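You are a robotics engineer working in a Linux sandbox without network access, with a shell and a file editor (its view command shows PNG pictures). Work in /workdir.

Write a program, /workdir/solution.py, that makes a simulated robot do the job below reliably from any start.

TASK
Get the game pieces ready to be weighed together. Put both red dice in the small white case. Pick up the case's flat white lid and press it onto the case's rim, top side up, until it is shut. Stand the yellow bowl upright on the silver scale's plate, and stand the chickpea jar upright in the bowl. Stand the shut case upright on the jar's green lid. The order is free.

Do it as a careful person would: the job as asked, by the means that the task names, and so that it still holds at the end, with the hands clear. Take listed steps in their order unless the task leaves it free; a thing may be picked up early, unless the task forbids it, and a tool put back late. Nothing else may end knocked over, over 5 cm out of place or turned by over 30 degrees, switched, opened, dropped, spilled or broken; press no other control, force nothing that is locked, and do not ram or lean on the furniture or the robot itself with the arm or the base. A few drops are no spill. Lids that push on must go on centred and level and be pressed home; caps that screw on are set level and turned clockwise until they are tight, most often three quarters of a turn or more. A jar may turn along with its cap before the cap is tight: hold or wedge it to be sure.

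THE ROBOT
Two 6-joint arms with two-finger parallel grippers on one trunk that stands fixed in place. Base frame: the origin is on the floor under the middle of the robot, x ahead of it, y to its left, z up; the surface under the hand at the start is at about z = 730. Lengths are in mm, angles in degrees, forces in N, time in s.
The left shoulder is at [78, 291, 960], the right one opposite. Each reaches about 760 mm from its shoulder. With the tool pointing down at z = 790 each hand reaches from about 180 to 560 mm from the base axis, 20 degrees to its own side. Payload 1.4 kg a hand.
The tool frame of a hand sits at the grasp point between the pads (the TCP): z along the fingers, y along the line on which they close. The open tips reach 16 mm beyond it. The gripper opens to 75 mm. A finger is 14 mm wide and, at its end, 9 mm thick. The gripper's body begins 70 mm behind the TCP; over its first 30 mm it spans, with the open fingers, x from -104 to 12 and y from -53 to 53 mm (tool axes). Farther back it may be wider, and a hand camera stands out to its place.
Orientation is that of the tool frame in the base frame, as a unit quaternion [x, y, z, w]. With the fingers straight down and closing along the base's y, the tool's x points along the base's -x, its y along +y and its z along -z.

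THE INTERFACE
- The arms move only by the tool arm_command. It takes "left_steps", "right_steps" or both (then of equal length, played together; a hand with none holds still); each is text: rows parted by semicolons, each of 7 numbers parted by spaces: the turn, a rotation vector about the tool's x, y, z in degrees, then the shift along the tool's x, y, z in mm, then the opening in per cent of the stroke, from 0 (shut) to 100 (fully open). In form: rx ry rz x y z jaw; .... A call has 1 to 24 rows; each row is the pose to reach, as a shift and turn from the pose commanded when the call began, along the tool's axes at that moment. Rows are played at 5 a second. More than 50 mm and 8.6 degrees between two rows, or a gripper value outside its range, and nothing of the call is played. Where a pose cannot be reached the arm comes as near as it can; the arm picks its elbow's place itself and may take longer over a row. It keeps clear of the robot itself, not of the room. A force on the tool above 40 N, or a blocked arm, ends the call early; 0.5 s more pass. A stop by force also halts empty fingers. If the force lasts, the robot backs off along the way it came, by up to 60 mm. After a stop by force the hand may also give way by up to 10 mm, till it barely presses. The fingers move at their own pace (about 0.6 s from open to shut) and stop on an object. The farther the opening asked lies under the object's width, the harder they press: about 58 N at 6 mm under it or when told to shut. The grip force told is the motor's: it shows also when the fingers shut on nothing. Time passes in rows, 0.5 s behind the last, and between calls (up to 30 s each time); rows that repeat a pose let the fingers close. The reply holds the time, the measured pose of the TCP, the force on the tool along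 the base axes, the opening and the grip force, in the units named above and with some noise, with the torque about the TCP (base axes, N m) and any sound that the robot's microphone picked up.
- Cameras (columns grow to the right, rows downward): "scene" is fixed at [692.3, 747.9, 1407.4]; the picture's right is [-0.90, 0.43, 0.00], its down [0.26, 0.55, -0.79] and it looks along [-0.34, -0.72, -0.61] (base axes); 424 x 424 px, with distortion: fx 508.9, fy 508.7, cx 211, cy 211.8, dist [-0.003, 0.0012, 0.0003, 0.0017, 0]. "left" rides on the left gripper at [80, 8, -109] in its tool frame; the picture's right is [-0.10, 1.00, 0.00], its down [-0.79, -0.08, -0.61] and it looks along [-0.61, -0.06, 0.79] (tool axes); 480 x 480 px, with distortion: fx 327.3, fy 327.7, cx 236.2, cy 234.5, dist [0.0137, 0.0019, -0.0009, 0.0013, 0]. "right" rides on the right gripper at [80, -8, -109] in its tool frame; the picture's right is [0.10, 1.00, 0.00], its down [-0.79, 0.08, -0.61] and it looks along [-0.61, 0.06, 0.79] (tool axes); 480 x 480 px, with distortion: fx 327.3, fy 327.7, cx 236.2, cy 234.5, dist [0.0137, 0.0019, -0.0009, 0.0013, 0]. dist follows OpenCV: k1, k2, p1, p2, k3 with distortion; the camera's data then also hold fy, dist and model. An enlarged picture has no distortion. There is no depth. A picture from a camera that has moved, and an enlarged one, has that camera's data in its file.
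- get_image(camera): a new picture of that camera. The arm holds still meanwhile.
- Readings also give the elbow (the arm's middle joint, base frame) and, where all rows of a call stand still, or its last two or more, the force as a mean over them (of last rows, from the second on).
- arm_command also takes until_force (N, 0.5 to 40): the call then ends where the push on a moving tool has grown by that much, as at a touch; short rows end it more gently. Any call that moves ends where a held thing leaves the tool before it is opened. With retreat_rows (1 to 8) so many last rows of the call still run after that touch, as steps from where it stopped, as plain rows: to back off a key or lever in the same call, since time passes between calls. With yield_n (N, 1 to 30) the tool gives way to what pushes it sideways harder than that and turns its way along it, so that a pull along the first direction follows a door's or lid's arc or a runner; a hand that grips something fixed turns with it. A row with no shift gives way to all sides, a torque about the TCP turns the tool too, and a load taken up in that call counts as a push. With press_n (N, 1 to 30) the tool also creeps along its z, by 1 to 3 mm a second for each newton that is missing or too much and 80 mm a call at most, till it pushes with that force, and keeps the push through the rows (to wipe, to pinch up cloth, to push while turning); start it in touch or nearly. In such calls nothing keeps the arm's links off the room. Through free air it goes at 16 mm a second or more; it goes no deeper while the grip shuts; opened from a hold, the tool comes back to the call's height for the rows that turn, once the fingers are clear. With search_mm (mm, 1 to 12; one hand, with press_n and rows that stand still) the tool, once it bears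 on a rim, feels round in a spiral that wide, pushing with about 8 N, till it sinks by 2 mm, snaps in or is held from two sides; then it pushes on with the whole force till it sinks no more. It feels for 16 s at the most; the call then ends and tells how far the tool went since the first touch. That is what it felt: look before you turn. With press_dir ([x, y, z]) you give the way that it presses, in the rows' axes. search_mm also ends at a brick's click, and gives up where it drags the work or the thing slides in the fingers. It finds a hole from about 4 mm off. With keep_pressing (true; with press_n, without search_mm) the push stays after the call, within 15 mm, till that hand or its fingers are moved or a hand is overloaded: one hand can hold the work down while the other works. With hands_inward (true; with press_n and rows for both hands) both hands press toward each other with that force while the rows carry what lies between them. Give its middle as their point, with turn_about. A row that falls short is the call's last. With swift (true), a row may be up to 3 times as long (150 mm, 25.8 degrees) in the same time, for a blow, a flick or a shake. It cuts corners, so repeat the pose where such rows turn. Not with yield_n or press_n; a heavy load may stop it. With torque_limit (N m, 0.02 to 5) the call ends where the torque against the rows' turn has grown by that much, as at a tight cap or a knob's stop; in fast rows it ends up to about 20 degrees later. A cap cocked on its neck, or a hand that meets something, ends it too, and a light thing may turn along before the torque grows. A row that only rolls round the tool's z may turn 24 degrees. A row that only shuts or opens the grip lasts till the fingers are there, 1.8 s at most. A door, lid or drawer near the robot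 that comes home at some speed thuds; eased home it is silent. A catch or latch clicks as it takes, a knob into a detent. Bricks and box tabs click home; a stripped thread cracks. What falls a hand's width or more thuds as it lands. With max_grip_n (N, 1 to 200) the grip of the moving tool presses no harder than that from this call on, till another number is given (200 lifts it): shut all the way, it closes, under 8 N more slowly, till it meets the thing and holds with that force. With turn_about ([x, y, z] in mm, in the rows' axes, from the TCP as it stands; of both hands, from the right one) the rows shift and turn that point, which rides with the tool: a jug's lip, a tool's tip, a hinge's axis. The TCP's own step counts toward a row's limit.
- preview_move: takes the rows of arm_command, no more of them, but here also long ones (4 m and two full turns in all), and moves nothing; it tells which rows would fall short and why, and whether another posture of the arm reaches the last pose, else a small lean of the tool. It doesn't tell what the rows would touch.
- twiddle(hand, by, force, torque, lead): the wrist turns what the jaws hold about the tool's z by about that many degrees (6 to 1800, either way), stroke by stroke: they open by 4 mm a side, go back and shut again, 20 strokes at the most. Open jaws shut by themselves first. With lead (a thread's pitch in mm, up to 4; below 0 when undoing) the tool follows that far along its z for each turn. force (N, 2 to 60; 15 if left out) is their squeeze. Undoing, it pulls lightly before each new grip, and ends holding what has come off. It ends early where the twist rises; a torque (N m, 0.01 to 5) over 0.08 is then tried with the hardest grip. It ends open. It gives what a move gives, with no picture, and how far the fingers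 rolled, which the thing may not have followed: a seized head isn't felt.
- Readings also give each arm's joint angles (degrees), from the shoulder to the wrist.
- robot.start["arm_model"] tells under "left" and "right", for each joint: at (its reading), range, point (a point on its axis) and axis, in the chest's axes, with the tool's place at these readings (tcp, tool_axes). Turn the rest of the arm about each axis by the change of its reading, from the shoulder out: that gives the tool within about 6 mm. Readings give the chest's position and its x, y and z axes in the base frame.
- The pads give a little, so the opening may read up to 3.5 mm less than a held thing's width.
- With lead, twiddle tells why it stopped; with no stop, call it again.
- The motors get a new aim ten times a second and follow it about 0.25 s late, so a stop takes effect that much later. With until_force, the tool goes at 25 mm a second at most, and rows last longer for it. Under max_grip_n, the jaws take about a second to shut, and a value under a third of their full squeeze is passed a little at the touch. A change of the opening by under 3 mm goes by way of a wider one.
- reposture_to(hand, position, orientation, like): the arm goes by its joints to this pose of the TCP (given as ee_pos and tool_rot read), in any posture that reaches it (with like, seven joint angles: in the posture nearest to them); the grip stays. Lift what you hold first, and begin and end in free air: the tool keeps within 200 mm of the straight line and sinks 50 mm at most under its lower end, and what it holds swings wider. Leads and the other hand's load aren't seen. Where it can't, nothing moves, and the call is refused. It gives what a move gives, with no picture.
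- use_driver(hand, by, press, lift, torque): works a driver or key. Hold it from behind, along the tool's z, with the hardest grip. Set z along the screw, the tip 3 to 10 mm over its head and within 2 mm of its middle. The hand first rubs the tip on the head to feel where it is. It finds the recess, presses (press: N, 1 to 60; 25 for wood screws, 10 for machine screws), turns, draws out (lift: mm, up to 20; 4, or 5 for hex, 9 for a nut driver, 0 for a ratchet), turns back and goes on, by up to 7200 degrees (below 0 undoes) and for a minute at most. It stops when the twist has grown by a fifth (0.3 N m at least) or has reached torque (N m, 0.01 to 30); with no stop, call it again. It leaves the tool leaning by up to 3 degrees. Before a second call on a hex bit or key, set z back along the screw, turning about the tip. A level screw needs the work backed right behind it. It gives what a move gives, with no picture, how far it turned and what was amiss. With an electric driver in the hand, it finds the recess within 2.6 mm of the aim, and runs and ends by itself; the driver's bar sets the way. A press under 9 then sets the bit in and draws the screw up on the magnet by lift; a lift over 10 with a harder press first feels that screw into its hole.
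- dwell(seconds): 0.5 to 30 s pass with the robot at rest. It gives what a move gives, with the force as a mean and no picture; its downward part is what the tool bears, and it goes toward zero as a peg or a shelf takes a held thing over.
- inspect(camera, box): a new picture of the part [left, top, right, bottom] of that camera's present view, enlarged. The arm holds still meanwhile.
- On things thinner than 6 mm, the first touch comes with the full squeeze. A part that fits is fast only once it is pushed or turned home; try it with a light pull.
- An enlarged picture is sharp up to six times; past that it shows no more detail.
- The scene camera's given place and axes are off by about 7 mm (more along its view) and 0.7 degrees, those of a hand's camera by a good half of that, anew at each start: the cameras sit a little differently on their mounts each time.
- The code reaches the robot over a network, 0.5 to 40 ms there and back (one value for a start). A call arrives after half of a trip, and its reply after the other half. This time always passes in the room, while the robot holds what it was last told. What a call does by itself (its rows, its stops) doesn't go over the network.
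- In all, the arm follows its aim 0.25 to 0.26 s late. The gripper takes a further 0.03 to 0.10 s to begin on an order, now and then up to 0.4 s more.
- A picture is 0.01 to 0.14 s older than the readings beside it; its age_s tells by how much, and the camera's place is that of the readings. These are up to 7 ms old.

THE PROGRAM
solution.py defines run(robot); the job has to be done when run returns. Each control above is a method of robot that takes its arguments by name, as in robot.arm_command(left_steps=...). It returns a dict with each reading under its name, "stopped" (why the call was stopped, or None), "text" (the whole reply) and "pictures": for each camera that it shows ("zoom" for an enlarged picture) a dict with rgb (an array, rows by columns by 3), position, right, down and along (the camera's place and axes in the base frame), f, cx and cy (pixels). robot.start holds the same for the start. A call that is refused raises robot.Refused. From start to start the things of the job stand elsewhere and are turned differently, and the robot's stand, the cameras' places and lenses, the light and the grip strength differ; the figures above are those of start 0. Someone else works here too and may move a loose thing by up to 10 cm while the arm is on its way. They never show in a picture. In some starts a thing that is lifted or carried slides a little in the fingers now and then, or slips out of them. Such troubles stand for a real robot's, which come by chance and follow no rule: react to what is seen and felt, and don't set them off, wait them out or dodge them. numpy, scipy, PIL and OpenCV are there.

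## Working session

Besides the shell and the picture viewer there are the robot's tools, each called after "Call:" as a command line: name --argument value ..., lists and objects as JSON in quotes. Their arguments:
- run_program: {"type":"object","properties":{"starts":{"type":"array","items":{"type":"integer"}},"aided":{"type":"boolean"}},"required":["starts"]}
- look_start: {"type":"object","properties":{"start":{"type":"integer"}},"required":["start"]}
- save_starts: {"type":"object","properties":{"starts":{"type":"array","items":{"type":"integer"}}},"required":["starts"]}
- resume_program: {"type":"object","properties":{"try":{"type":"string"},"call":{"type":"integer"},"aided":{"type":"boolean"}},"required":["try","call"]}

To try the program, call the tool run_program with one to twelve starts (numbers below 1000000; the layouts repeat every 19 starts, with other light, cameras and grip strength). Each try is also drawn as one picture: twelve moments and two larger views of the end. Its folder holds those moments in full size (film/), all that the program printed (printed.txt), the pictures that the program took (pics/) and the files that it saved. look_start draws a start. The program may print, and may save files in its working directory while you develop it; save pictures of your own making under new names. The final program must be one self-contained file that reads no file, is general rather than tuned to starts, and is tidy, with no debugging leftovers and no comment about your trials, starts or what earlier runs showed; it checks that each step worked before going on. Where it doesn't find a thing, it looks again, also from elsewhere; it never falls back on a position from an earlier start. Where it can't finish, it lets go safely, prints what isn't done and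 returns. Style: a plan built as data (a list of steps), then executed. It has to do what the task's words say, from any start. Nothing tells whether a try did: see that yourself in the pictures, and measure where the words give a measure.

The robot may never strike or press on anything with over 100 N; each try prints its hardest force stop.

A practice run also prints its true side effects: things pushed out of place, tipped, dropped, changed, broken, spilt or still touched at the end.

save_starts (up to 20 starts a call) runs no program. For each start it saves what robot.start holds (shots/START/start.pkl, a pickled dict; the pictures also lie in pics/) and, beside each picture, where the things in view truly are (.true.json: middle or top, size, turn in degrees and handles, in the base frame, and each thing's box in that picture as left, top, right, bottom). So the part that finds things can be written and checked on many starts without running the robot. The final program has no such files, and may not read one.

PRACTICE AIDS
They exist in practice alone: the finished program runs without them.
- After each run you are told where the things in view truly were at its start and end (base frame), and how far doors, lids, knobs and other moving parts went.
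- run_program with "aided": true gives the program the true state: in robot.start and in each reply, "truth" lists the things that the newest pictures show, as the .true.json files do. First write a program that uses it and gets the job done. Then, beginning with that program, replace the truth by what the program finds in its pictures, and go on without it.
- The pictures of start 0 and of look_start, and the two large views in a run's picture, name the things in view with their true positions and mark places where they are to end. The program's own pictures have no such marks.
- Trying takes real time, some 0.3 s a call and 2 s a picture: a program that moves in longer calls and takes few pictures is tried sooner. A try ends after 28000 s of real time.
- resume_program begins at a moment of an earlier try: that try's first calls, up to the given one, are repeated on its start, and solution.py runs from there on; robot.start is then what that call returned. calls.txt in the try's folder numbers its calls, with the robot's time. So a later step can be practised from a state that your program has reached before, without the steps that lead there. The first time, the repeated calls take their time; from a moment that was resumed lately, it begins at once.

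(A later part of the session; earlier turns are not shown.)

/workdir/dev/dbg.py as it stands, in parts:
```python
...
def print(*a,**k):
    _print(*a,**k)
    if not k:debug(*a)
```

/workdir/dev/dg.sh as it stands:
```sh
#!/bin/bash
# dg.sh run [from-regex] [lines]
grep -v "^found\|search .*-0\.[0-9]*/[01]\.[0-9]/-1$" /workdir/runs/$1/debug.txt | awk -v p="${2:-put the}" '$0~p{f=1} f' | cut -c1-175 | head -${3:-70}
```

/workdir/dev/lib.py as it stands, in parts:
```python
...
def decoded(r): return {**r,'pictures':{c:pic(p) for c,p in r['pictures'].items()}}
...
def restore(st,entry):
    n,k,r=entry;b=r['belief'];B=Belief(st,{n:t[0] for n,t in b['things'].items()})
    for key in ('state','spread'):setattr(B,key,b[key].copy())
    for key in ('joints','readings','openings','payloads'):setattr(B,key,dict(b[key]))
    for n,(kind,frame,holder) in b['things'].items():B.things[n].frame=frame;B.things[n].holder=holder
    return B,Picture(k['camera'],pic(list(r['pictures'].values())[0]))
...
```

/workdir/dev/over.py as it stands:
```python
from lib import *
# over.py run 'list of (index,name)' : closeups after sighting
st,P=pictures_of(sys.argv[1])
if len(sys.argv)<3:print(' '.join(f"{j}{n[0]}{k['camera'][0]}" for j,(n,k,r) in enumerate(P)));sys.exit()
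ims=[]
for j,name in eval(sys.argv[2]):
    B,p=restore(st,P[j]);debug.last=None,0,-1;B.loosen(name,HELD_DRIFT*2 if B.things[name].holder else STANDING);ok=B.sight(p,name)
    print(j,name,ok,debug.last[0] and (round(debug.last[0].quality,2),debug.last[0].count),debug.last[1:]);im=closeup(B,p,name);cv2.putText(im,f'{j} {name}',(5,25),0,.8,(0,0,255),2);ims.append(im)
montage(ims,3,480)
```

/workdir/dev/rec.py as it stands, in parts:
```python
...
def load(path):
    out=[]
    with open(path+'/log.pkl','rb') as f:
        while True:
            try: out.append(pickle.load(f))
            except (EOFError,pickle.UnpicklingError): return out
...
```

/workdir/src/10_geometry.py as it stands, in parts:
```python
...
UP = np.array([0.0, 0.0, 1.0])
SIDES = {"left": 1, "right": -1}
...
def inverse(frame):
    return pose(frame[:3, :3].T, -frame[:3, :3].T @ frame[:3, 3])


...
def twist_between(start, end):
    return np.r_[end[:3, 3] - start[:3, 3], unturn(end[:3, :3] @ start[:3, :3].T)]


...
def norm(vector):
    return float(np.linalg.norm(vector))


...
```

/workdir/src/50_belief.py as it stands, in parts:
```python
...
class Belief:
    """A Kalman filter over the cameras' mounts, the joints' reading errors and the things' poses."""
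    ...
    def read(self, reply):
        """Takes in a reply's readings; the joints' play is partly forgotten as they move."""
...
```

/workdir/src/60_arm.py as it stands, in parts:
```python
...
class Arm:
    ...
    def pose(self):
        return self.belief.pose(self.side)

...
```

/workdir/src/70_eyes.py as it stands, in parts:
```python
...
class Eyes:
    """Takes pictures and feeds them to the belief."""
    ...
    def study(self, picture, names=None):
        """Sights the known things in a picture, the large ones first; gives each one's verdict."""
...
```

```bash
cd /workdir/dev; python3 over.py 018_start21 "[(107,'case'),(108,'case'),(109,'case'),(110,'case'),(111,'case'),(113,'case')]"
```

```text
107 case 0.7117117117117117 (np.float64(0.71), 158) (np.float64(1.0), np.float64(2.7199943471837544))
108 case 0.0 (np.float64(0.34), 78) (np.float64(0.9285714285714286), -1)
109 case 0.0 (np.float64(0.48), 98) (np.float64(0.9080459770114943), -1)
110 case 0.0 (np.float64(0.45), 101) (np.float64(0.9080459770114943), -1)
111 case 0.7117117117117117 (np.float64(0.71), 79) (np.float64(0.5121951219512195), np.float64(5.874869181980077))
113 case 0.0 (np.float64(0.49), 112) (np.float64(0.9411764705882353), -1)
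```

View /workdir/pics/m.png

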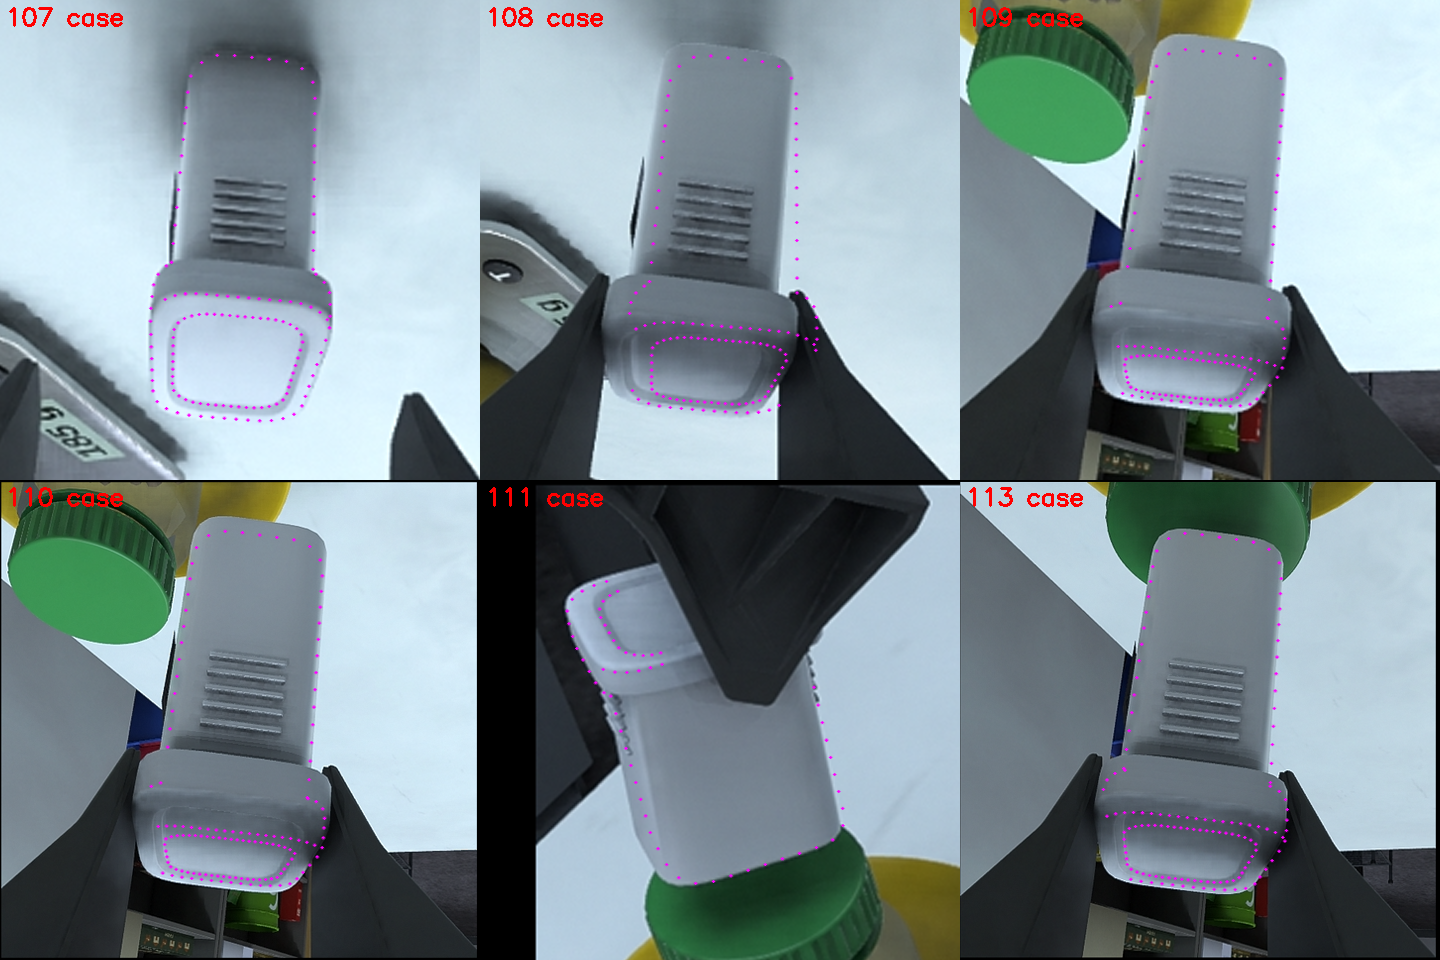

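```bash
cd /workdir/dev; cat > t_creep.py <<'E'
from lib import *
E=[];F=[]
for d in sorted(glob.glob('/workdir/runs/'+sys.argv[1])):
    L=load(d);st=decoded(L[0][2]);B=Belief(st,{});prev=None;last={}
    for name,k,r,_ in L[1:]:
        if name=='arm_command':prev=None
        if name in('get_image','inspect') and k['camera'] in SIDES:
            s=k['camera'];p=list(r['pictures'].values())[0];g=pose(Rotation.from_matrix(np.column_stack([p['right'],p['down'],p['along']])).as_matrix(),p['position'])
            h=g@inverse(B.mounts[s]);rd=r['belief']['readings'][s]
            if prev is None:t=twist_between(rd,h);E.append(np.r_[rd[:3,:3].T@t[:3],norm(t[:3])])
            elif prev[0]==s:F.append(norm(twist_between(prev[1],h)[:3]))
            prev=s,h
E=np.array(E);print(len(E),E.mean(0),E.std(0),np.percentile(E[:,3],[50,90,99]),'between pictures',np.percentile(F,[50,90,99,100]));print(p['right'].tolist(),p['position'].tolist(),st['pictures']['left']['right'].tolist())
E
python3 t_creep.py '018_start35';python3 t_creep.py '018_start34';python3 t_creep.py '018_start27'
```

```text
50 [ 0.25 -0.29 -0.38  0.9 ] [0.26 0.63 0.45 0.38] [0.86 1.39 1.95] between pictures [0.01 0.16 2.04 3.4 ]
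[-0.3816, 0.9219, -0.0674] [422.7, -197.6, 1022.6] [0.0973, 0.9953, -0.0021]
44 [ 0.2   0.05 -0.29  0.62] [0.24 0.45 0.27 0.27] [0.62 1.02 1.17] between pictures [0.02 0.3  0.81 0.99]
[-0.4864, 0.8639, -0.1304] [500.8, -125.3, 948.2] [0.1015, 0.9948, -0.004]
44 [ 0.01 -0.14  0.    0.39] [0.31 0.2  0.21 0.22] [0.36 0.62 0.96] between pictures [0.01 0.15 1.08 1.44]
[0.2685, 0.9618, -0.0534] [351.1, -465.0, 1086.2] [0.1045, 0.9945, -0.0062]
```

```bash
cd /workdir/dev; cat > t_lid3.py <<'E'
from lib import *
import types
# the held lid against its seat (case axes), by the belief, call by call after the last look
for run in sys.argv[1:]:
    L=load('/workdir/runs/'+run);st=decoded(L[0][2]);print(run);last=None;rows=[]
    for i,(name,k,r,_) in enumerate(L[1:],1):
        if r['pictures']:
            if len(rows)>5 and min(x[0][2] for x in rows)<7:print('  ',' '.join(f"({p[0]:.1f},{p[1]:.1f},{p[2]:.1f}|{f:.0f}{'S'*s})" for p,f,s in rows if p[2]<22)[:420])
            rows=[];b=r['belief'];last=None
            if b['things']['lid'][2] and b['things']['case'][1] is not None:last=(name,k,r);B=None
        elif last and name=='arm_command':
            if B is None:B,p=restore(st,last);Eyes(types.SimpleNamespace(start=st),B).study(p,['lid']);side=B.things['lid'].holder
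            B.read(r);rows.append(((inverse(B.pose('case'))@B.pose('lid'))[:3,3]-UP*65,r[side+'_ft_force'][2],'snap' in str(r.get('heard'))))
E
python3 t_lid3.py 018_start33 018_start34 018_start35 018_start27 018_start22 018_start20 018_start30 015_start13 015_start9
```

```text
018_start33
   (-1.1,-0.4,17.2|1) (-1.1,-0.4,17.2|1) (2.2,-0.3,18.1|0) (1.1,0.3,17.6|1) (0.5,-0.1,17.5|1) (1.0,0.3,15.3|3) (0.6,0.3,9.4|3) (0.1,-0.0,6.8|2) (0.5,0.6,6.4|3) (1.7,0.2,6.2|4) (2.0,0.6,6.0|3) (1.7,1.7,5.5|6) (1.9,2.3,4.7|8) (1.5,4.2,3.8|9) (1.3,4.6,3.4|10) (1.2,5.0,2.8|13) (1.0,4.7,2.4|15) (2.6,6.3,6.2|1) (-6.7,0.7,16.8|-1)
   (-0.9,0.4,18.3|2) (-1.1,0.5,17.2|0) (-0.5,-0.3,17.2|1) (1.1,0.2,13.3|2) (0.3,0.4,9.0|2) (0.7,0.2,6.4|2) (1.9,0.7,6.1|4) (1.7,2.0,5.2|6) (1.3,2.3,4.7|6) (1.1,3.0,4.3|9) (0.5,3.6,3.6|9) (0.0,3.7,3.2|11) (-0.2,4.1,2.6|13) (-0.3,4.4,1.8|16) (-2.0,3.2,1.2|-0S) (-3.4,2.4,22.0|-2)
018_start34
   (0.4,0.6,18.9|-0) (0.3,-0.0,19.3|-0) (-0.1,-1.4,20.5|-1) (0.1,-1.3,20.8|-0) (-0.1,-1.7,20.0|0) (-0.3,-1.2,19.5|2) (0.4,1.7,16.0|2) (0.1,2.1,16.2|-1) (-0.1,-0.5,17.3|0) (-0.8,-1.9,16.0|2) (-0.0,-0.7,9.6|1) (-0.5,0.7,5.8|1) (-0.1,0.6,5.4|2) (-0.6,-0.2,5.1|2) (-0.8,-2.0,4.7|2) (-1.6,-4.1,3.7|4) (-1.5,-4.3,3.0|6) (-1.8,-4.0,2.5|8) (-1.8,-3.8,1.9|10) (-2.0,-3.4,1.4|13) (-1.9,-2.0,0.5|14) (-1.3,-3.4,4.6|3) (0.6,3.2,21.4|-2
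   (0.2,1.1,15.1|1) (0.4,1.4,15.5|-1) (0.4,1.4,15.5|-0) (-0.7,-1.7,18.0|0) (0.4,2.0,14.4|-1) (-0.9,-1.4,18.4|0) (0.5,0.1,16.2|-2) (0.6,1.5,15.4|-1) (0.9,1.7,16.5|-1) (-0.2,-0.2,14.1|1) (-0.6,-1.2,11.5|1) (-0.8,-0.7,7.6|0) (0.1,1.2,4.7|-1) (0.4,1.0,4.7|-1) (0.0,-1.4,5.0|-0) (-0.6,-1.0,3.0|0) (-0.6,-1.8,2.7|2) (-1.1,-1.8,1.3|1) (-1.5,-1.7,0.9|3) (-0.9,-1.9,0.3|6) (-1.2,-1.7,-0.1|8) (-1.1,-1.3,-0.7|10) (-1.4,-1.1,-1.9|11S)
018_start35
   (2.1,-1.9,19.6|-1) (0.5,0.3,18.9|-0) (-0.9,-1.3,21.6|0) (-0.9,-1.0,19.4|2) (-0.0,1.1,15.8|-1) (0.1,-0.3,15.9|0) (0.1,1.3,14.3|0) (-0.3,1.5,12.4|0) (-1.0,0.4,7.9|1) (-0.7,0.6,7.7|3) (-0.4,0.5,7.5|4) (-0.2,1.1,7.2|2) (-0.4,2.8,6.7|5) (0.1,2.7,6.3|5) (0.6,3.8,5.3|8) (-0.5,5.6,4.9|10) (0.3,5.3,4.6|12) (0.2,5.6,4.2|14) (0.3,5.6,3.7|16) (-0.4,6.1,7.0|1)
   (2.7,1.0,16.0|-0) (1.4,-0.3,17.6|-0) (0.5,0.0,17.6|-1) (0.3,-0.1,13.2|0) (0.1,-1.1,12.3|-0) (-0.5,-1.4,11.0|1) (-0.7,-1.3,10.8|0) (-0.3,-1.6,9.3|1) (-0.7,-0.5,6.6|1) (-0.5,-0.0,6.2|1) (-0.8,-0.6,6.3|4) (-1.0,-0.5,6.1|5) (0.1,-0.0,5.7|6) (-0.2,-0.0,5.3|7) (-0.2,-0.1,4.5|10) (-0.2,-0.1,4.5|11) (-0.4,0.2,4.0|14) (-0.1,0.3,3.5|14) (-0.5,0.9,3.1|18) (-0.7,0.2,6.9|1) (0.3,1.7,21.8|-1)
   (-0.9,-1.2,20.7|2) (0.0,0.3,17.6|0) (-0.1,0.2,13.3|1) (-0.4,0.2,7.2|2) (-0.3,0.1,7.0|2) (-0.1,-0.6,6.6|4) (-0.5,-0.6,6.3|7) (-0.5,-0.6,6.3|7) (-0.1,-1.1,5.4|10) (0.0,-1.3,4.8|12) (0.2,-1.5,4.3|13) (0.2,-1.9,3.9|14) (0.6,-0.8,1.7|15) (0.3,-0.9,5.1|1) (0.9,2.9,21.4|-1)
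   (2.1,4.4,10.0|-1) (-0.2,-1.2,20.0|-2) (1.0,2.4,12.1|-1) (-0.1,-0.4,17.5|0) (0.7,1.6,9.7|-0) (-0.1,0.5,10.5|-1) (-0.3,-0.6,8.8|-1) (-0.8,0.2,6.0|2) (-0.3,1.1,5.5|2) (-0.4,2.2,5.1|3) (-1.0,2.1,4.9|4) (-0.2,3.3,4.2|4) (-0.2,1.8,4.4|3) (-0.3,1.3,4.0|9) (0.1,3.6,3.2|10) (0.2,3.8,2.7|10) (0.5,3.7,2.4|13) (0.7,3.8,2.0|15) (0.9,6.1,5.5|1)
   (4.0,-0.5,18.5|0) (-0.0,2.4,15.2|-1) (1.6,6.5,7.8|-0) (1.8,5.9,6.8|-1) (-0.4,0.1,15.0|-0) (-0.4,-0.2,9.7|-0) (0.3,1.7,4.9|-0) (0.3,1.7,4.9|-1) (-0.1,0.8,4.8|1) (0.2,1.1,4.5|2) (-0.3,1.6,3.9|2) (0.4,2.5,3.2|6) (-0.1,2.3,2.8|4) (0.7,2.8,2.1|7) (0.5,4.9,1.6|10) (0.2,1.8,-2.9|11S) (-0.2,1.4,-0.5|2) (0.3,1.5,-1.0|0) (-0.8,-2.2,20.7|-0)
018_start27
   (0.8,-0.6,18.7|1) (0.8,-0.6,18.7|2) (-0.5,-0.1,17.7|1) (0.3,-1.0,13.9|2) (0.0,-0.5,9.3|2) (-0.6,-0.7,6.7|2) (0.6,-0.7,6.3|3) (1.3,-0.8,6.1|5) (1.4,-0.4,5.8|7) (1.1,-0.8,5.4|9) (1.0,-0.7,5.1|10) (1.4,-1.0,4.7|12) (0.7,-0.2,4.5|15) (0.2,-0.2,6.3|1) (-1.6,-0.4,21.7|-2)
   (0.2,0.3,18.3|1) (-0.8,-0.2,11.6|2) (-0.7,0.1,4.0|0) (-0.3,0.0,3.7|-0) (-0.8,-0.1,1.7|1) (0.1,-0.1,0.4|2) (0.3,-0.4,0.1|4) (0.4,-0.8,-0.2|5) (0.2,-0.7,-0.6|7) (0.1,-0.9,-1.0|9) (-0.2,-0.2,-2.2|11S) (0.4,0.1,-0.2|1) (0.4,0.1,-0.2|-0) (-3.1,-0.7,10.8|-3) (0.7,-0.0,17.3|-2)
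018_start22
   (-0.1,-0.3,20.0|2) (-0.3,1.9,15.5|-1) (0.4,0.5,16.5|0) (-0.4,0.2,16.2|1) (-0.4,0.2,16.2|0) (0.1,0.6,16.4|-1) (-0.4,0.8,14.3|-0) (-0.8,1.6,14.7|-1) (-0.5,2.1,15.4|-2) (0.4,-1.4,14.8|0) (1.0,-1.7,12.6|0) (0.3,-0.1,8.7|1) (0.2,-1.3,8.7|0) (0.3,-1.3,8.4|1) (-0.2,0.7,5.1|0) (-0.2,0.7,5.1|2) (0.0,-1.2,4.9|2) (-0.0,-3.7,4.5|4) (0.3,-6.1,3.5|4) (-0.8,-3.2,-1.3|6S) (-0.5,-3.1,-1.7|8) (-0.3,-2.6,-2.2|8) (-0.5,-2.6,-2.7|10) (-0
018_start20
   (-1.4,-0.8,18.2|1) (-0.4,0.0,17.6|2) (0.6,1.0,10.9|1) (0.7,0.0,8.4|2) (0.6,0.1,3.8|1) (0.2,0.1,2.4|2) (-0.3,0.2,0.7|2) (-0.8,0.7,0.5|3) (-1.0,0.7,0.2|6) (-0.8,1.3,-0.1|8) (-0.9,1.5,-0.4|10) (-0.9,1.1,-1.6|12S) (-0.7,0.6,0.2|1) (-0.7,0.6,0.2|1) (1.7,2.2,9.9|-2) (-0.8,0.5,18.2|-2)
018_start30
   (-0.2,-0.2,17.9|1) (-0.0,-0.6,12.6|2) (-0.4,0.2,8.1|2) (-0.8,0.8,6.6|2) (-1.0,1.1,3.4|2) (0.1,0.0,1.3|2) (-0.4,0.1,1.0|3) (-0.4,0.1,1.0|7) (-0.6,0.4,0.6|8) (0.5,0.7,-0.4|9S) (-0.0,1.3,-0.6|11) (-0.6,0.6,0.8|0) (-0.6,0.6,0.8|-0) (9.8,5.5,10.3|-2)
015_start13
   (0.2,-1.8,20.2|0) (0.4,-0.8,16.6|2) (0.4,-0.8,16.6|0) (0.2,0.8,14.9|1) (-0.2,2.2,11.7|0) (0.2,2.3,14.4|-1) (-0.4,0.2,16.4|-1) (-0.3,-1.5,14.3|-0) (-0.8,-1.2,10.4|1) (0.1,0.8,5.8|0) (-0.6,0.6,5.8|-1) (0.2,-1.5,7.6|-0) (0.0,-2.1,7.6|2) (-0.3,2.2,1.1|0) (0.0,2.3,0.3|4) (-0.3,2.5,0.0|4) (-0.1,2.3,-0.6|7) (-0.2,2.5,-1.1|8) (0.5,3.0,-1.6|9) (-0.2,2.7,-3.0|14S) (0.1,1.9,-0.1|2) (0.0,2.5,-0.1|0) (-0.6,7.8,6.9|-0) (0.3,8.7,14
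015_start9
   (0.4,0.2,19.2|2) (0.2,0.3,17.7|1) (0.8,0.1,12.0|1) (0.7,-0.9,7.6|2) (-0.0,-1.2,6.3|1) (-0.6,-1.3,4.5|3) (-1.0,-1.1,4.2|4) (-1.2,-1.0,3.7|6) (-1.2,-1.0,3.7|7) (-1.0,-0.5,2.8|8) (-0.8,-0.5,2.3|10) (-0.4,-0.3,1.7|11) (-0.5,0.2,1.4|14) (-1.2,-0.4,4.2|0) (3.7,2.2,20.1|-2)
   (0.6,0.8,18.5|1) (0.9,0.4,18.3|1) (0.9,0.4,18.3|-0) (0.4,0.9,16.9|0) (0.4,0.4,17.4|-0) (-2.4,-0.5,13.5|1) (-1.4,0.0,10.1|1) (-0.9,0.1,6.9|2) (-0.6,0.3,5.5|2) (0.7,0.9,1.7|1) (1.0,0.5,0.3|3) (0.2,1.1,-0.3|4) (0.5,0.6,-0.8|6) (0.8,0.7,-1.4|7) (0.4,-0.0,-2.5|9S) (0.0,0.2,-2.5|12) (-0.1,-0.5,-0.5|-0) (-0.4,-0.2,-0.3|-0) (4.7,2.5,6.5|-2) (1.4,0.2,16.2|-3)
```

```bash
cd /workdir/dev; for s in 27 34 36; do echo == $s; ./dg.sh 018_start$s "stand the bowl" 16; done; echo == 22;  ./dg.sh 018_start22 "put the first" 16
```

```text
== 27
stand the bowl on the scale
pick bowl right [305.2 -34.4 780.6   4.4 -16.6  29.8  -4.5]
   #75 r scale+0.55/0.7/7 bowl+0.77/0.9/10
   #76 r scale+0.66/0.6/4 bowl-0.01/0.8/-1 (again)-0.00/0.8/-1
   #77 r bowl-0.01/0.8/-1 (again)-0.01/0.8/-1
  trouble: the bowl is not where it was
   #78 s scale+0.86/1.0/3 jar+0.89/1.0/1 case+0.61/1.0/4
   #79 r scale+0.68/0.9/3
   #80 r search bowl+0.81/0.4/12
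stand the bowl on the scale
pick bowl right [299.8 -52.  780.6   5.1 -16.6  29.8  -4.5]
   #81 r bowl+0.76/0.9/3
   #82 r bowl+0.71/0.7/1
  at grasp [-0.2  0.8 -0.   0.1  0.2  0.4] [0.1 1.3 1.8]
   TRUTH bowl [204, -586, 758] yaw -67 tilt 0 err [-6.8  3.1 -0. ]
  width 3.2
== 34
stand the bowl on the scale
pick bowl right [408.1   5.2 776.8  -3.8  16.9 -11.9  -1.8]
   #72 r bowl+0.73/0.4/1
   #73 r 
  trouble: the bowl is not where it was
   #74 s scale+0.89/1.0/6 jar+0.92/1.0/2 case+0.73/1.0/1
   #75 r 
   #76 r search bowl+0.57/0.6/7
   #77 r search bowl+0.65/0.8/10
stand the bowl on the scale
pick bowl right [457.6  16.8 776.8   0.5 -16.9 -11.9   1.8]
   #78 r scale+0.73/1.0/8 bowl+0.81/0.4/5
   #79 r scale+0.68/0.9/3 bowl+0.89/0.4/1
  at grasp [ 0.4  0.3  2.   0.2 -0.2  0.3] [0.8 1.6 1.4]
   TRUTH bowl [520, -219, 758] yaw -79 tilt 0 err [-2.3 -4.3 -0. ]
  width 4.1
== 36
stand the bowl on the scale
pick bowl right [291.3  21.7 779.7   6.4 -16.9  14.9  -2.2]
   #67 r scale+0.55/0.4/3 case+0.76/0.4/10
  trouble: the bowl is not where it was
   #68 s scale+0.90/1.0/13 jar+0.92/0.9/0 case+0.76/1.0/1
   #69 r scale+0.68/0.6/3 case+0.65/1.0/2
   #70 r search bowl+0.92/0.7/15
stand the bowl on the scale
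pick bowl right [295.8  22.1 779.7   4.1 -16.9  14.9  -2.2]
   #71 r bowl+0.77/0.5/1 case+0.71/0.3/3
   #72 r bowl+0.89/0.5/2
  at grasp [ 0.4  0.7  0.4 -0.   0.1 -0. ] [-0.9  0.9  1.9]
   TRUTH bowl [368, -243, 758] yaw 15 tilt 0 err [-0.4 -2.3 -0. ]
  width 4.7
   #73 r bowl+0.94/0.4/1
   TRUTH bowl [365, -244, 789] yaw 14 tilt 1 err [ 0.6 -2.3  0.9]
== 22
put the first die in the case
pick die 1 left [481.5  -8.3 751.  -16.4  -0.   30.   -0. ]
   #11 l scale+0.56/0.3/3 lid+0.87/0.9/4 die 1-0.00/1.0/-1 (again)-0.00/1.0/-1
   #12 l die 1-0.00/1.0/-1 (again)-0.00/1.0/-1
  trouble: the die 1 is not where it was
   #13 s scale+0.94/1.0/7 bowl+0.92/1.0/3 jar+0.95/1.0/1 lid+0.54/0.6/1
   #14 l scale+0.55/0.5/2 lid+0.89/0.9/1
   #15 l search die 1+0.91/0.5/10 search die 1-0.35/0.6/-1 search die 1+0.94/0.6/8 search die 1+0.94/0.5/3
put the first die in the case
pick die 1 left [384.1  -8.9 751.  -15.9  -0.   30.   -0. ]
   #16 l die 1+0.56/1.0/16
   #17 l die 1-0.13/1.0/-1 (again)+0.91/1.0/7
   #18 l die 1+0.94/1.0/1
   #19 l die 1+0.89/1.0/2
  at grasp [-1.   0.4 -0.4 -0.   0.   0.1] [-3.2  0.6  1.7]
   TRUTH die 1 [443, 240, 738] yaw -114 tilt 0 err [ 9.4 -3.   0. ]
```

```bash
cd /workdir; ls; wc -l src/*.py solution.py
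```

```text
dev
pics
runs
shots
solution.py
src
start0
tab.py
   137 src/10_geometry.py
    93 src/20_shapes.py
   261 src/30_vision.py
    88 src/40_chain.py
   273 src/50_belief.py
   264 src/60_arm.py
   109 src/70_eyes.py
    46 src/75_grips.py
   362 src/80_job.py
   142 src/90_plan.py
  1869 solution.py
  3644 total
```

```bash
cd /workdir; cat src/10_geometry.py src/20_shapes.py
```

```text
"""Put two dice in a case, shut it, and stack bowl, jar and case on a kitchen scale.

Lengths are in mm and angles in degrees; a pose is a 4 x 4 matrix in the base frame.
"""
import copy
import itertools
from collections import namedtuple

import cv2
import numpy as np
from scipy.spatial import ConvexHull
from scipy.spatial.transform import Rotation

# ---------------------------------------------------------------- geometry

UP = np.array([0.0, 0.0, 1.0])
SIDES = {"left": 1, "right": -1}
TABLE = 730.0


def pose(rotation=None, place=(0, 0, 0)):
    result = np.eye(4)
    if rotation is not None:
        result[:3, :3] = rotation
    result[:3, 3] = place
    return result


def inverse(frame):
    return pose(frame[:3, :3].T, -frame[:3, :3].T @ frame[:3, 3])


def apply(frame, points):
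    return np.asarray(points, float) @ frame[:3, :3].T + frame[:3, 3]


def turn(vector):
    return cv2.Rodrigues(np.radians(np.asarray(vector, float)))[0]


def unturn(rotation):
    return np.degrees(Rotation.from_matrix(rotation).as_rotvec())


def nudged(frame, twist):
    """The frame shifted by twist[:3] and turned about its origin by twist[3:]."""
    return pose(turn(twist[3:]) @ frame[:3, :3], frame[:3, 3] + twist[:3])


def shifted(frame, shift):
    return pose(frame[:3, :3], frame[:3, 3] + shift)


def twist_between(start, end):
    return np.r_[end[:3, 3] - start[:3, 3], unturn(end[:3, :3] @ start[:3, :3].T)]


def lever(arm):
    """Carries a small twist from a point to another that lies `arm` away."""
    x, y, z = np.radians(arm)
    result = np.eye(6)
    result[:3, 3:] = [[0, z, -y], [-z, 0, x], [y, -x, 0]]
    return result


def both(rotation):
    return np.kron(np.eye(2), rotation)


def upright(place, yaw):
    return pose(turn(UP * yaw), place)


def heading(vector):
    return np.degrees(np.arctan2(vector[1], vector[0]))


def wrapped(angle, period=360):
    return (angle + period / 2) % period - period / 2


def tilt(frame):
    return np.degrees(np.arccos(np.clip(frame[2, 2], -1, 1)))


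def norm(vector):
    return float(np.linalg.norm(vector))


def tool_pose(place, azimuth, pitch):
    """Fingers closing level, pointing along `azimuth` and `pitch` below the horizon."""
    return pose(turn(UP * azimuth) @ turn([0, 90 + pitch, 0]), place)


def ring(a, b, radius, z, x=0.0, y=0.0, steps=7):
    """A level rectangle with half sides a and b and rounded corners."""
    angle = np.radians((np.arange(4)[:, None] * 90 + np.linspace(0, 90, steps)).ravel())
    sx, sy = np.repeat([1, -1, -1, 1], steps), np.repeat([1, 1, -1, -1], steps)
    return np.c_[x + sx * (a - radius) + radius * np.cos(angle),
                 y + sy * (b - radius) + radius * np.sin(angle), np.full(4 * steps, float(z))]


def circle(radius, z, x=0.0, y=0.0, steps=48):
    angle = np.arange(steps) * 2 * np.pi / steps
    return np.c_[x + radius * np.cos(angle), y + radius * np.sin(angle), np.full(steps, float(z))]


def box(xs, ys, zs):
    return np.array([[x, y, z] for x in xs for y in ys for z in zs], float)


def skin(corners, spacing):
    """Points all over a body with eight corners, given in the order of `box`."""
    grid = corners.reshape(2, 2, 2, 3)
    for axis in range(3):
        first, last = np.take(grid, 0, axis), np.take(grid, 1, axis)
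        grid = np.linspace(first, last, int(np.abs(last - first).max() // spacing) + 2, axis=axis)
    outside = np.ones(grid.shape[:3], bool)
    outside[1:-1, 1:-1, 1:-1] = False
    return grid[outside]


def planes_of(*points):
    return np.unique(ConvexHull(np.vstack(points)).equations.round(4), axis=0)


def screened(planes, eye, points, shrink):
    """Which points a convex body, shrunk by some mm, hides from the eye."""
    near = planes[:, :3] @ eye + planes[:, 3] + shrink
    far = points @ planes[:, :3].T + planes[:, 3] + shrink
    with np.errstate(divide="ignore", invalid="ignore"):
        cut = near / (near - far)
    enters = np.where(near > 0, np.where(far < 0, cut, 2), 0).max(1)
    leaves = np.where((near <= 0) & (far > 0), cut, 1).min(1)
    return enters < leaves


# ---------------------------------------------------------------- shapes

# An edge to look for. kind: "solid" is the outline of the points' hull, "face" a loop on an
# upward face, "brow" the near half of such a loop and "line" an open line. sign: 1 where the
# colour is stronger inside, -1 where it is weaker, 0 where it may be either, 2 for a groove.
Edge = namedtuple("Edge", "kind points colour sign")
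Shape = namedtuple("Shape", "edges hulls radius height period")

CASE_HEIGHT, LID_HEIGHT, JAR_HEIGHT, BOWL_HEIGHT, SCALE_HEIGHT = 71.0, 9.5, 111.0, 56.0, 18.0
LID_SEAT = 65.0          # height of a shut lid's lower edge over the case's foot
BOWL_RADIUS, BOWL_FLOOR = 69.4, 7.0
PLATE_MIDDLE = np.array([0.0, 17.5, SCALE_HEIGHT])


def lid_edges(z):
    skirt = np.vstack([ring(27.1, 19.0, 10.4, z), ring(27.6, 19.5, 10.9, z + 1),
                       ring(27.6, 19.5, 10.9, z + 8), ring(27.3, 19.2, 10.4, z + 9.2)])
    return [Edge("solid", skirt, "grey", 0),
            Edge("brow", ring(27.6, 19.35, 10.4, z + LID_HEIGHT), "grey", 1),
            Edge("face", ring(20.35, 14.4, 8.3, z + 9.1), "grey", 2)]


def make_shapes():
    body = np.vstack([ring(22.1, 15.2, 8.2, 0), ring(23.1, 16.2, 9.2, 2), ring(23.1, 16.2, 9.2, 68)])
    collar = np.vstack([ring(24, 17, 9.5, 64.5), ring(24, 17, 9.5, CASE_HEIGHT - 0.3)])
    lid, shut = lid_edges(0), lid_edges(LID_SEAT)
    plate = np.vstack([ring(85, 110, 20, 10.2), ring(85, 110, 20, 17), ring(84.3, 109.4, 19, 18)])
    bowl = np.vstack([circle(r, z, steps=72) for r, z in
                      ((BOWL_RADIUS, BOWL_HEIGHT), (64.5, 40), (59.9, 25), (45, 12), (28, 0))])
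    cap = np.vstack([circle(27.5, 92.5), circle(28.6, 96), circle(28.6, 110), circle(28.2, JAR_HEIGHT)])
    glass = np.vstack([circle(30.8, 0), circle(33.8, 4), circle(33.8, 78)])
    die = np.vstack([box([-1, 1], [-1, 1], [-1, 1]) * (6.0 + 1.8 * axis) for axis in np.eye(3)]) + 8 * UP
    return {
        "case": Shape([Edge("face", ring(22, 15.45, 8.5, CASE_HEIGHT), "grey", -1),
                       Edge("brow", ring(23.7, 16.9, 9.5, CASE_HEIGHT), "grey", 1),
                       Edge("solid", body, "grey", 0)],
                      [planes_of(body), planes_of(collar)], 27, CASE_HEIGHT, 180),
        "lid": Shape(lid, [planes_of(lid[0].points)], 32, LID_HEIGHT, 180),
        "shut case": Shape(shut + [Edge("solid", body, "grey", 0)],
                           [planes_of(body), planes_of(shut[0].points)], 32, LID_SEAT + LID_HEIGHT, 180),
        "scale": Shape([Edge("solid", plate, "grey", 0),
                        Edge("face", ring(30.1, 12.1, 0.5, 18, -0.8, -85.7, 2), "green", 1),
                        Edge("face", circle(9.3, 20, 55.1, -86, 24), "grey", -1)],
                       [planes_of(plate)], 132, SCALE_HEIGHT, 360),
        "bowl": Shape([Edge("solid", bowl, "yellow", 1)], [planes_of(bowl[::3])], 70, BOWL_HEIGHT, 0),
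        "jar": Shape([Edge("solid", cap, "green", 1), Edge("brow", circle(28.2, JAR_HEIGHT), "grey", 1),
                      Edge("solid", glass, "grey", 0)],
                     [planes_of(cap[::2]), planes_of(glass[::2], circle(28, 90, steps=24))], 34, JAR_HEIGHT, 0),
        "die": Shape([Edge("solid", die, "dark red", 1)], [planes_of(die)], 11, 16, 90),
    }


SHAPES = make_shapes()

# The gripper in tool axes; a finger's y is counted from its pad.
FINGER_INNER = np.array([[-36, 0, -26], [-27, 0, -12], [-17, 0, 3], [-5, 0, 16], [3, 0, 17]], float)
FINGER_OUTER = np.array([[6, 2.2, 17], [6, 4, 6], [6, 7, -11], [6, 11, -23], [6, 17, -38]], float)
FINGER_CUTS = [[[7, 0, 17], [7, 3, 17], [-6, 0, 17], [-6, 3, 17]],
               [[7, 0, -11], [7, 7, -11], [-28, 0, -11], [-28, 6, -11]],
               [[8, 0, -42], [8, 19, -42], [-62, 0, -42], [-62, 15, -42]],
               [[9, 0, -62], [9, 27, -62], [-96, 0, -54], [-96, 17, -54]]]
FINGER = [np.array(lower + upper, float) for lower, upper in zip(FINGER_CUTS, FINGER_CUTS[1:])]
PALM = box([-104, 13], [-56, 56], [-104, -63])
WRIST = box([-80, -10], [-35, 35], [-275, -104])
HAND_CAMERA = np.array([[x, y, z] for end in ([(20, -134), (20, -116)], [(110, -128), (94, -101)])
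                        for y in (-22, 22) for x, z in end], float)
FINGER_HULLS = {sign: [planes_of(part * [1, sign, 1]) for part in FINGER] for sign in (-1, 1)}
PALM_HULL, WRIST_HULL, CAMERA_HULL = planes_of(PALM), planes_of(WRIST), planes_of(HAND_CAMERA)
LINK_HULL = planes_of(box([-38, 38], [-38, 38], [-30, 295]))
# The beam that carries the shoulders, and the parts of a hand that the robot keeps away from it.
BEAM_FRONT, BEAM_BOTTOM, BEAM_TOP, BEAM_MARGIN = 160.0, 790.0, 855.0, 12.0
HAND_OUTLINE = np.vstack([skin(box([-90, 8], [-53, 53], [-107, -45]), 25), skin(WRIST, 40),
                          skin(box([30, 88], [-16, 16], [-130, -110]), 30), box([-8, 8], [-35, 35], [-15, 16])])


def beam_gap(points):
    ahead, past = points[:, 0] - BEAM_FRONT, np.maximum(points[:, 2] - BEAM_TOP, BEAM_BOTTOM - points[:, 2])
    return np.where((ahead > 0) & (past > 0), np.hypot(ahead, past), np.maximum(ahead, past)).min()


def open_fingers(opening):
    """The outlines of both fingers as their own camera sees them, dark on a lighter ground."""
    line = np.vstack([FINGER_INNER, FINGER_OUTER]) + [0, opening / 2, 0]
    return Shape([Edge("line", line, "grey", -1), Edge("line", (line * [1, -1, 1])[::-1], "grey", -1)],
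                 [], 50, 0, 0)


def hand_skin(opening):
    """Points on a hand, and the gap that each has to keep beyond the fingers' own."""
    fingers = np.vstack([skin(FINGER[0], 9), skin(FINGER[1], 13), skin(FINGER[2], 17)]) + [0, opening / 2, 0]
    body = np.vstack([skin(PALM, 26), skin(WRIST, 30), skin(HAND_CAMERA, 20)])
    points = np.vstack([fingers, fingers * [1, -1, 1], body])
    return points, np.clip((5 - points[:, 2]) / 8, 0, 10)
```

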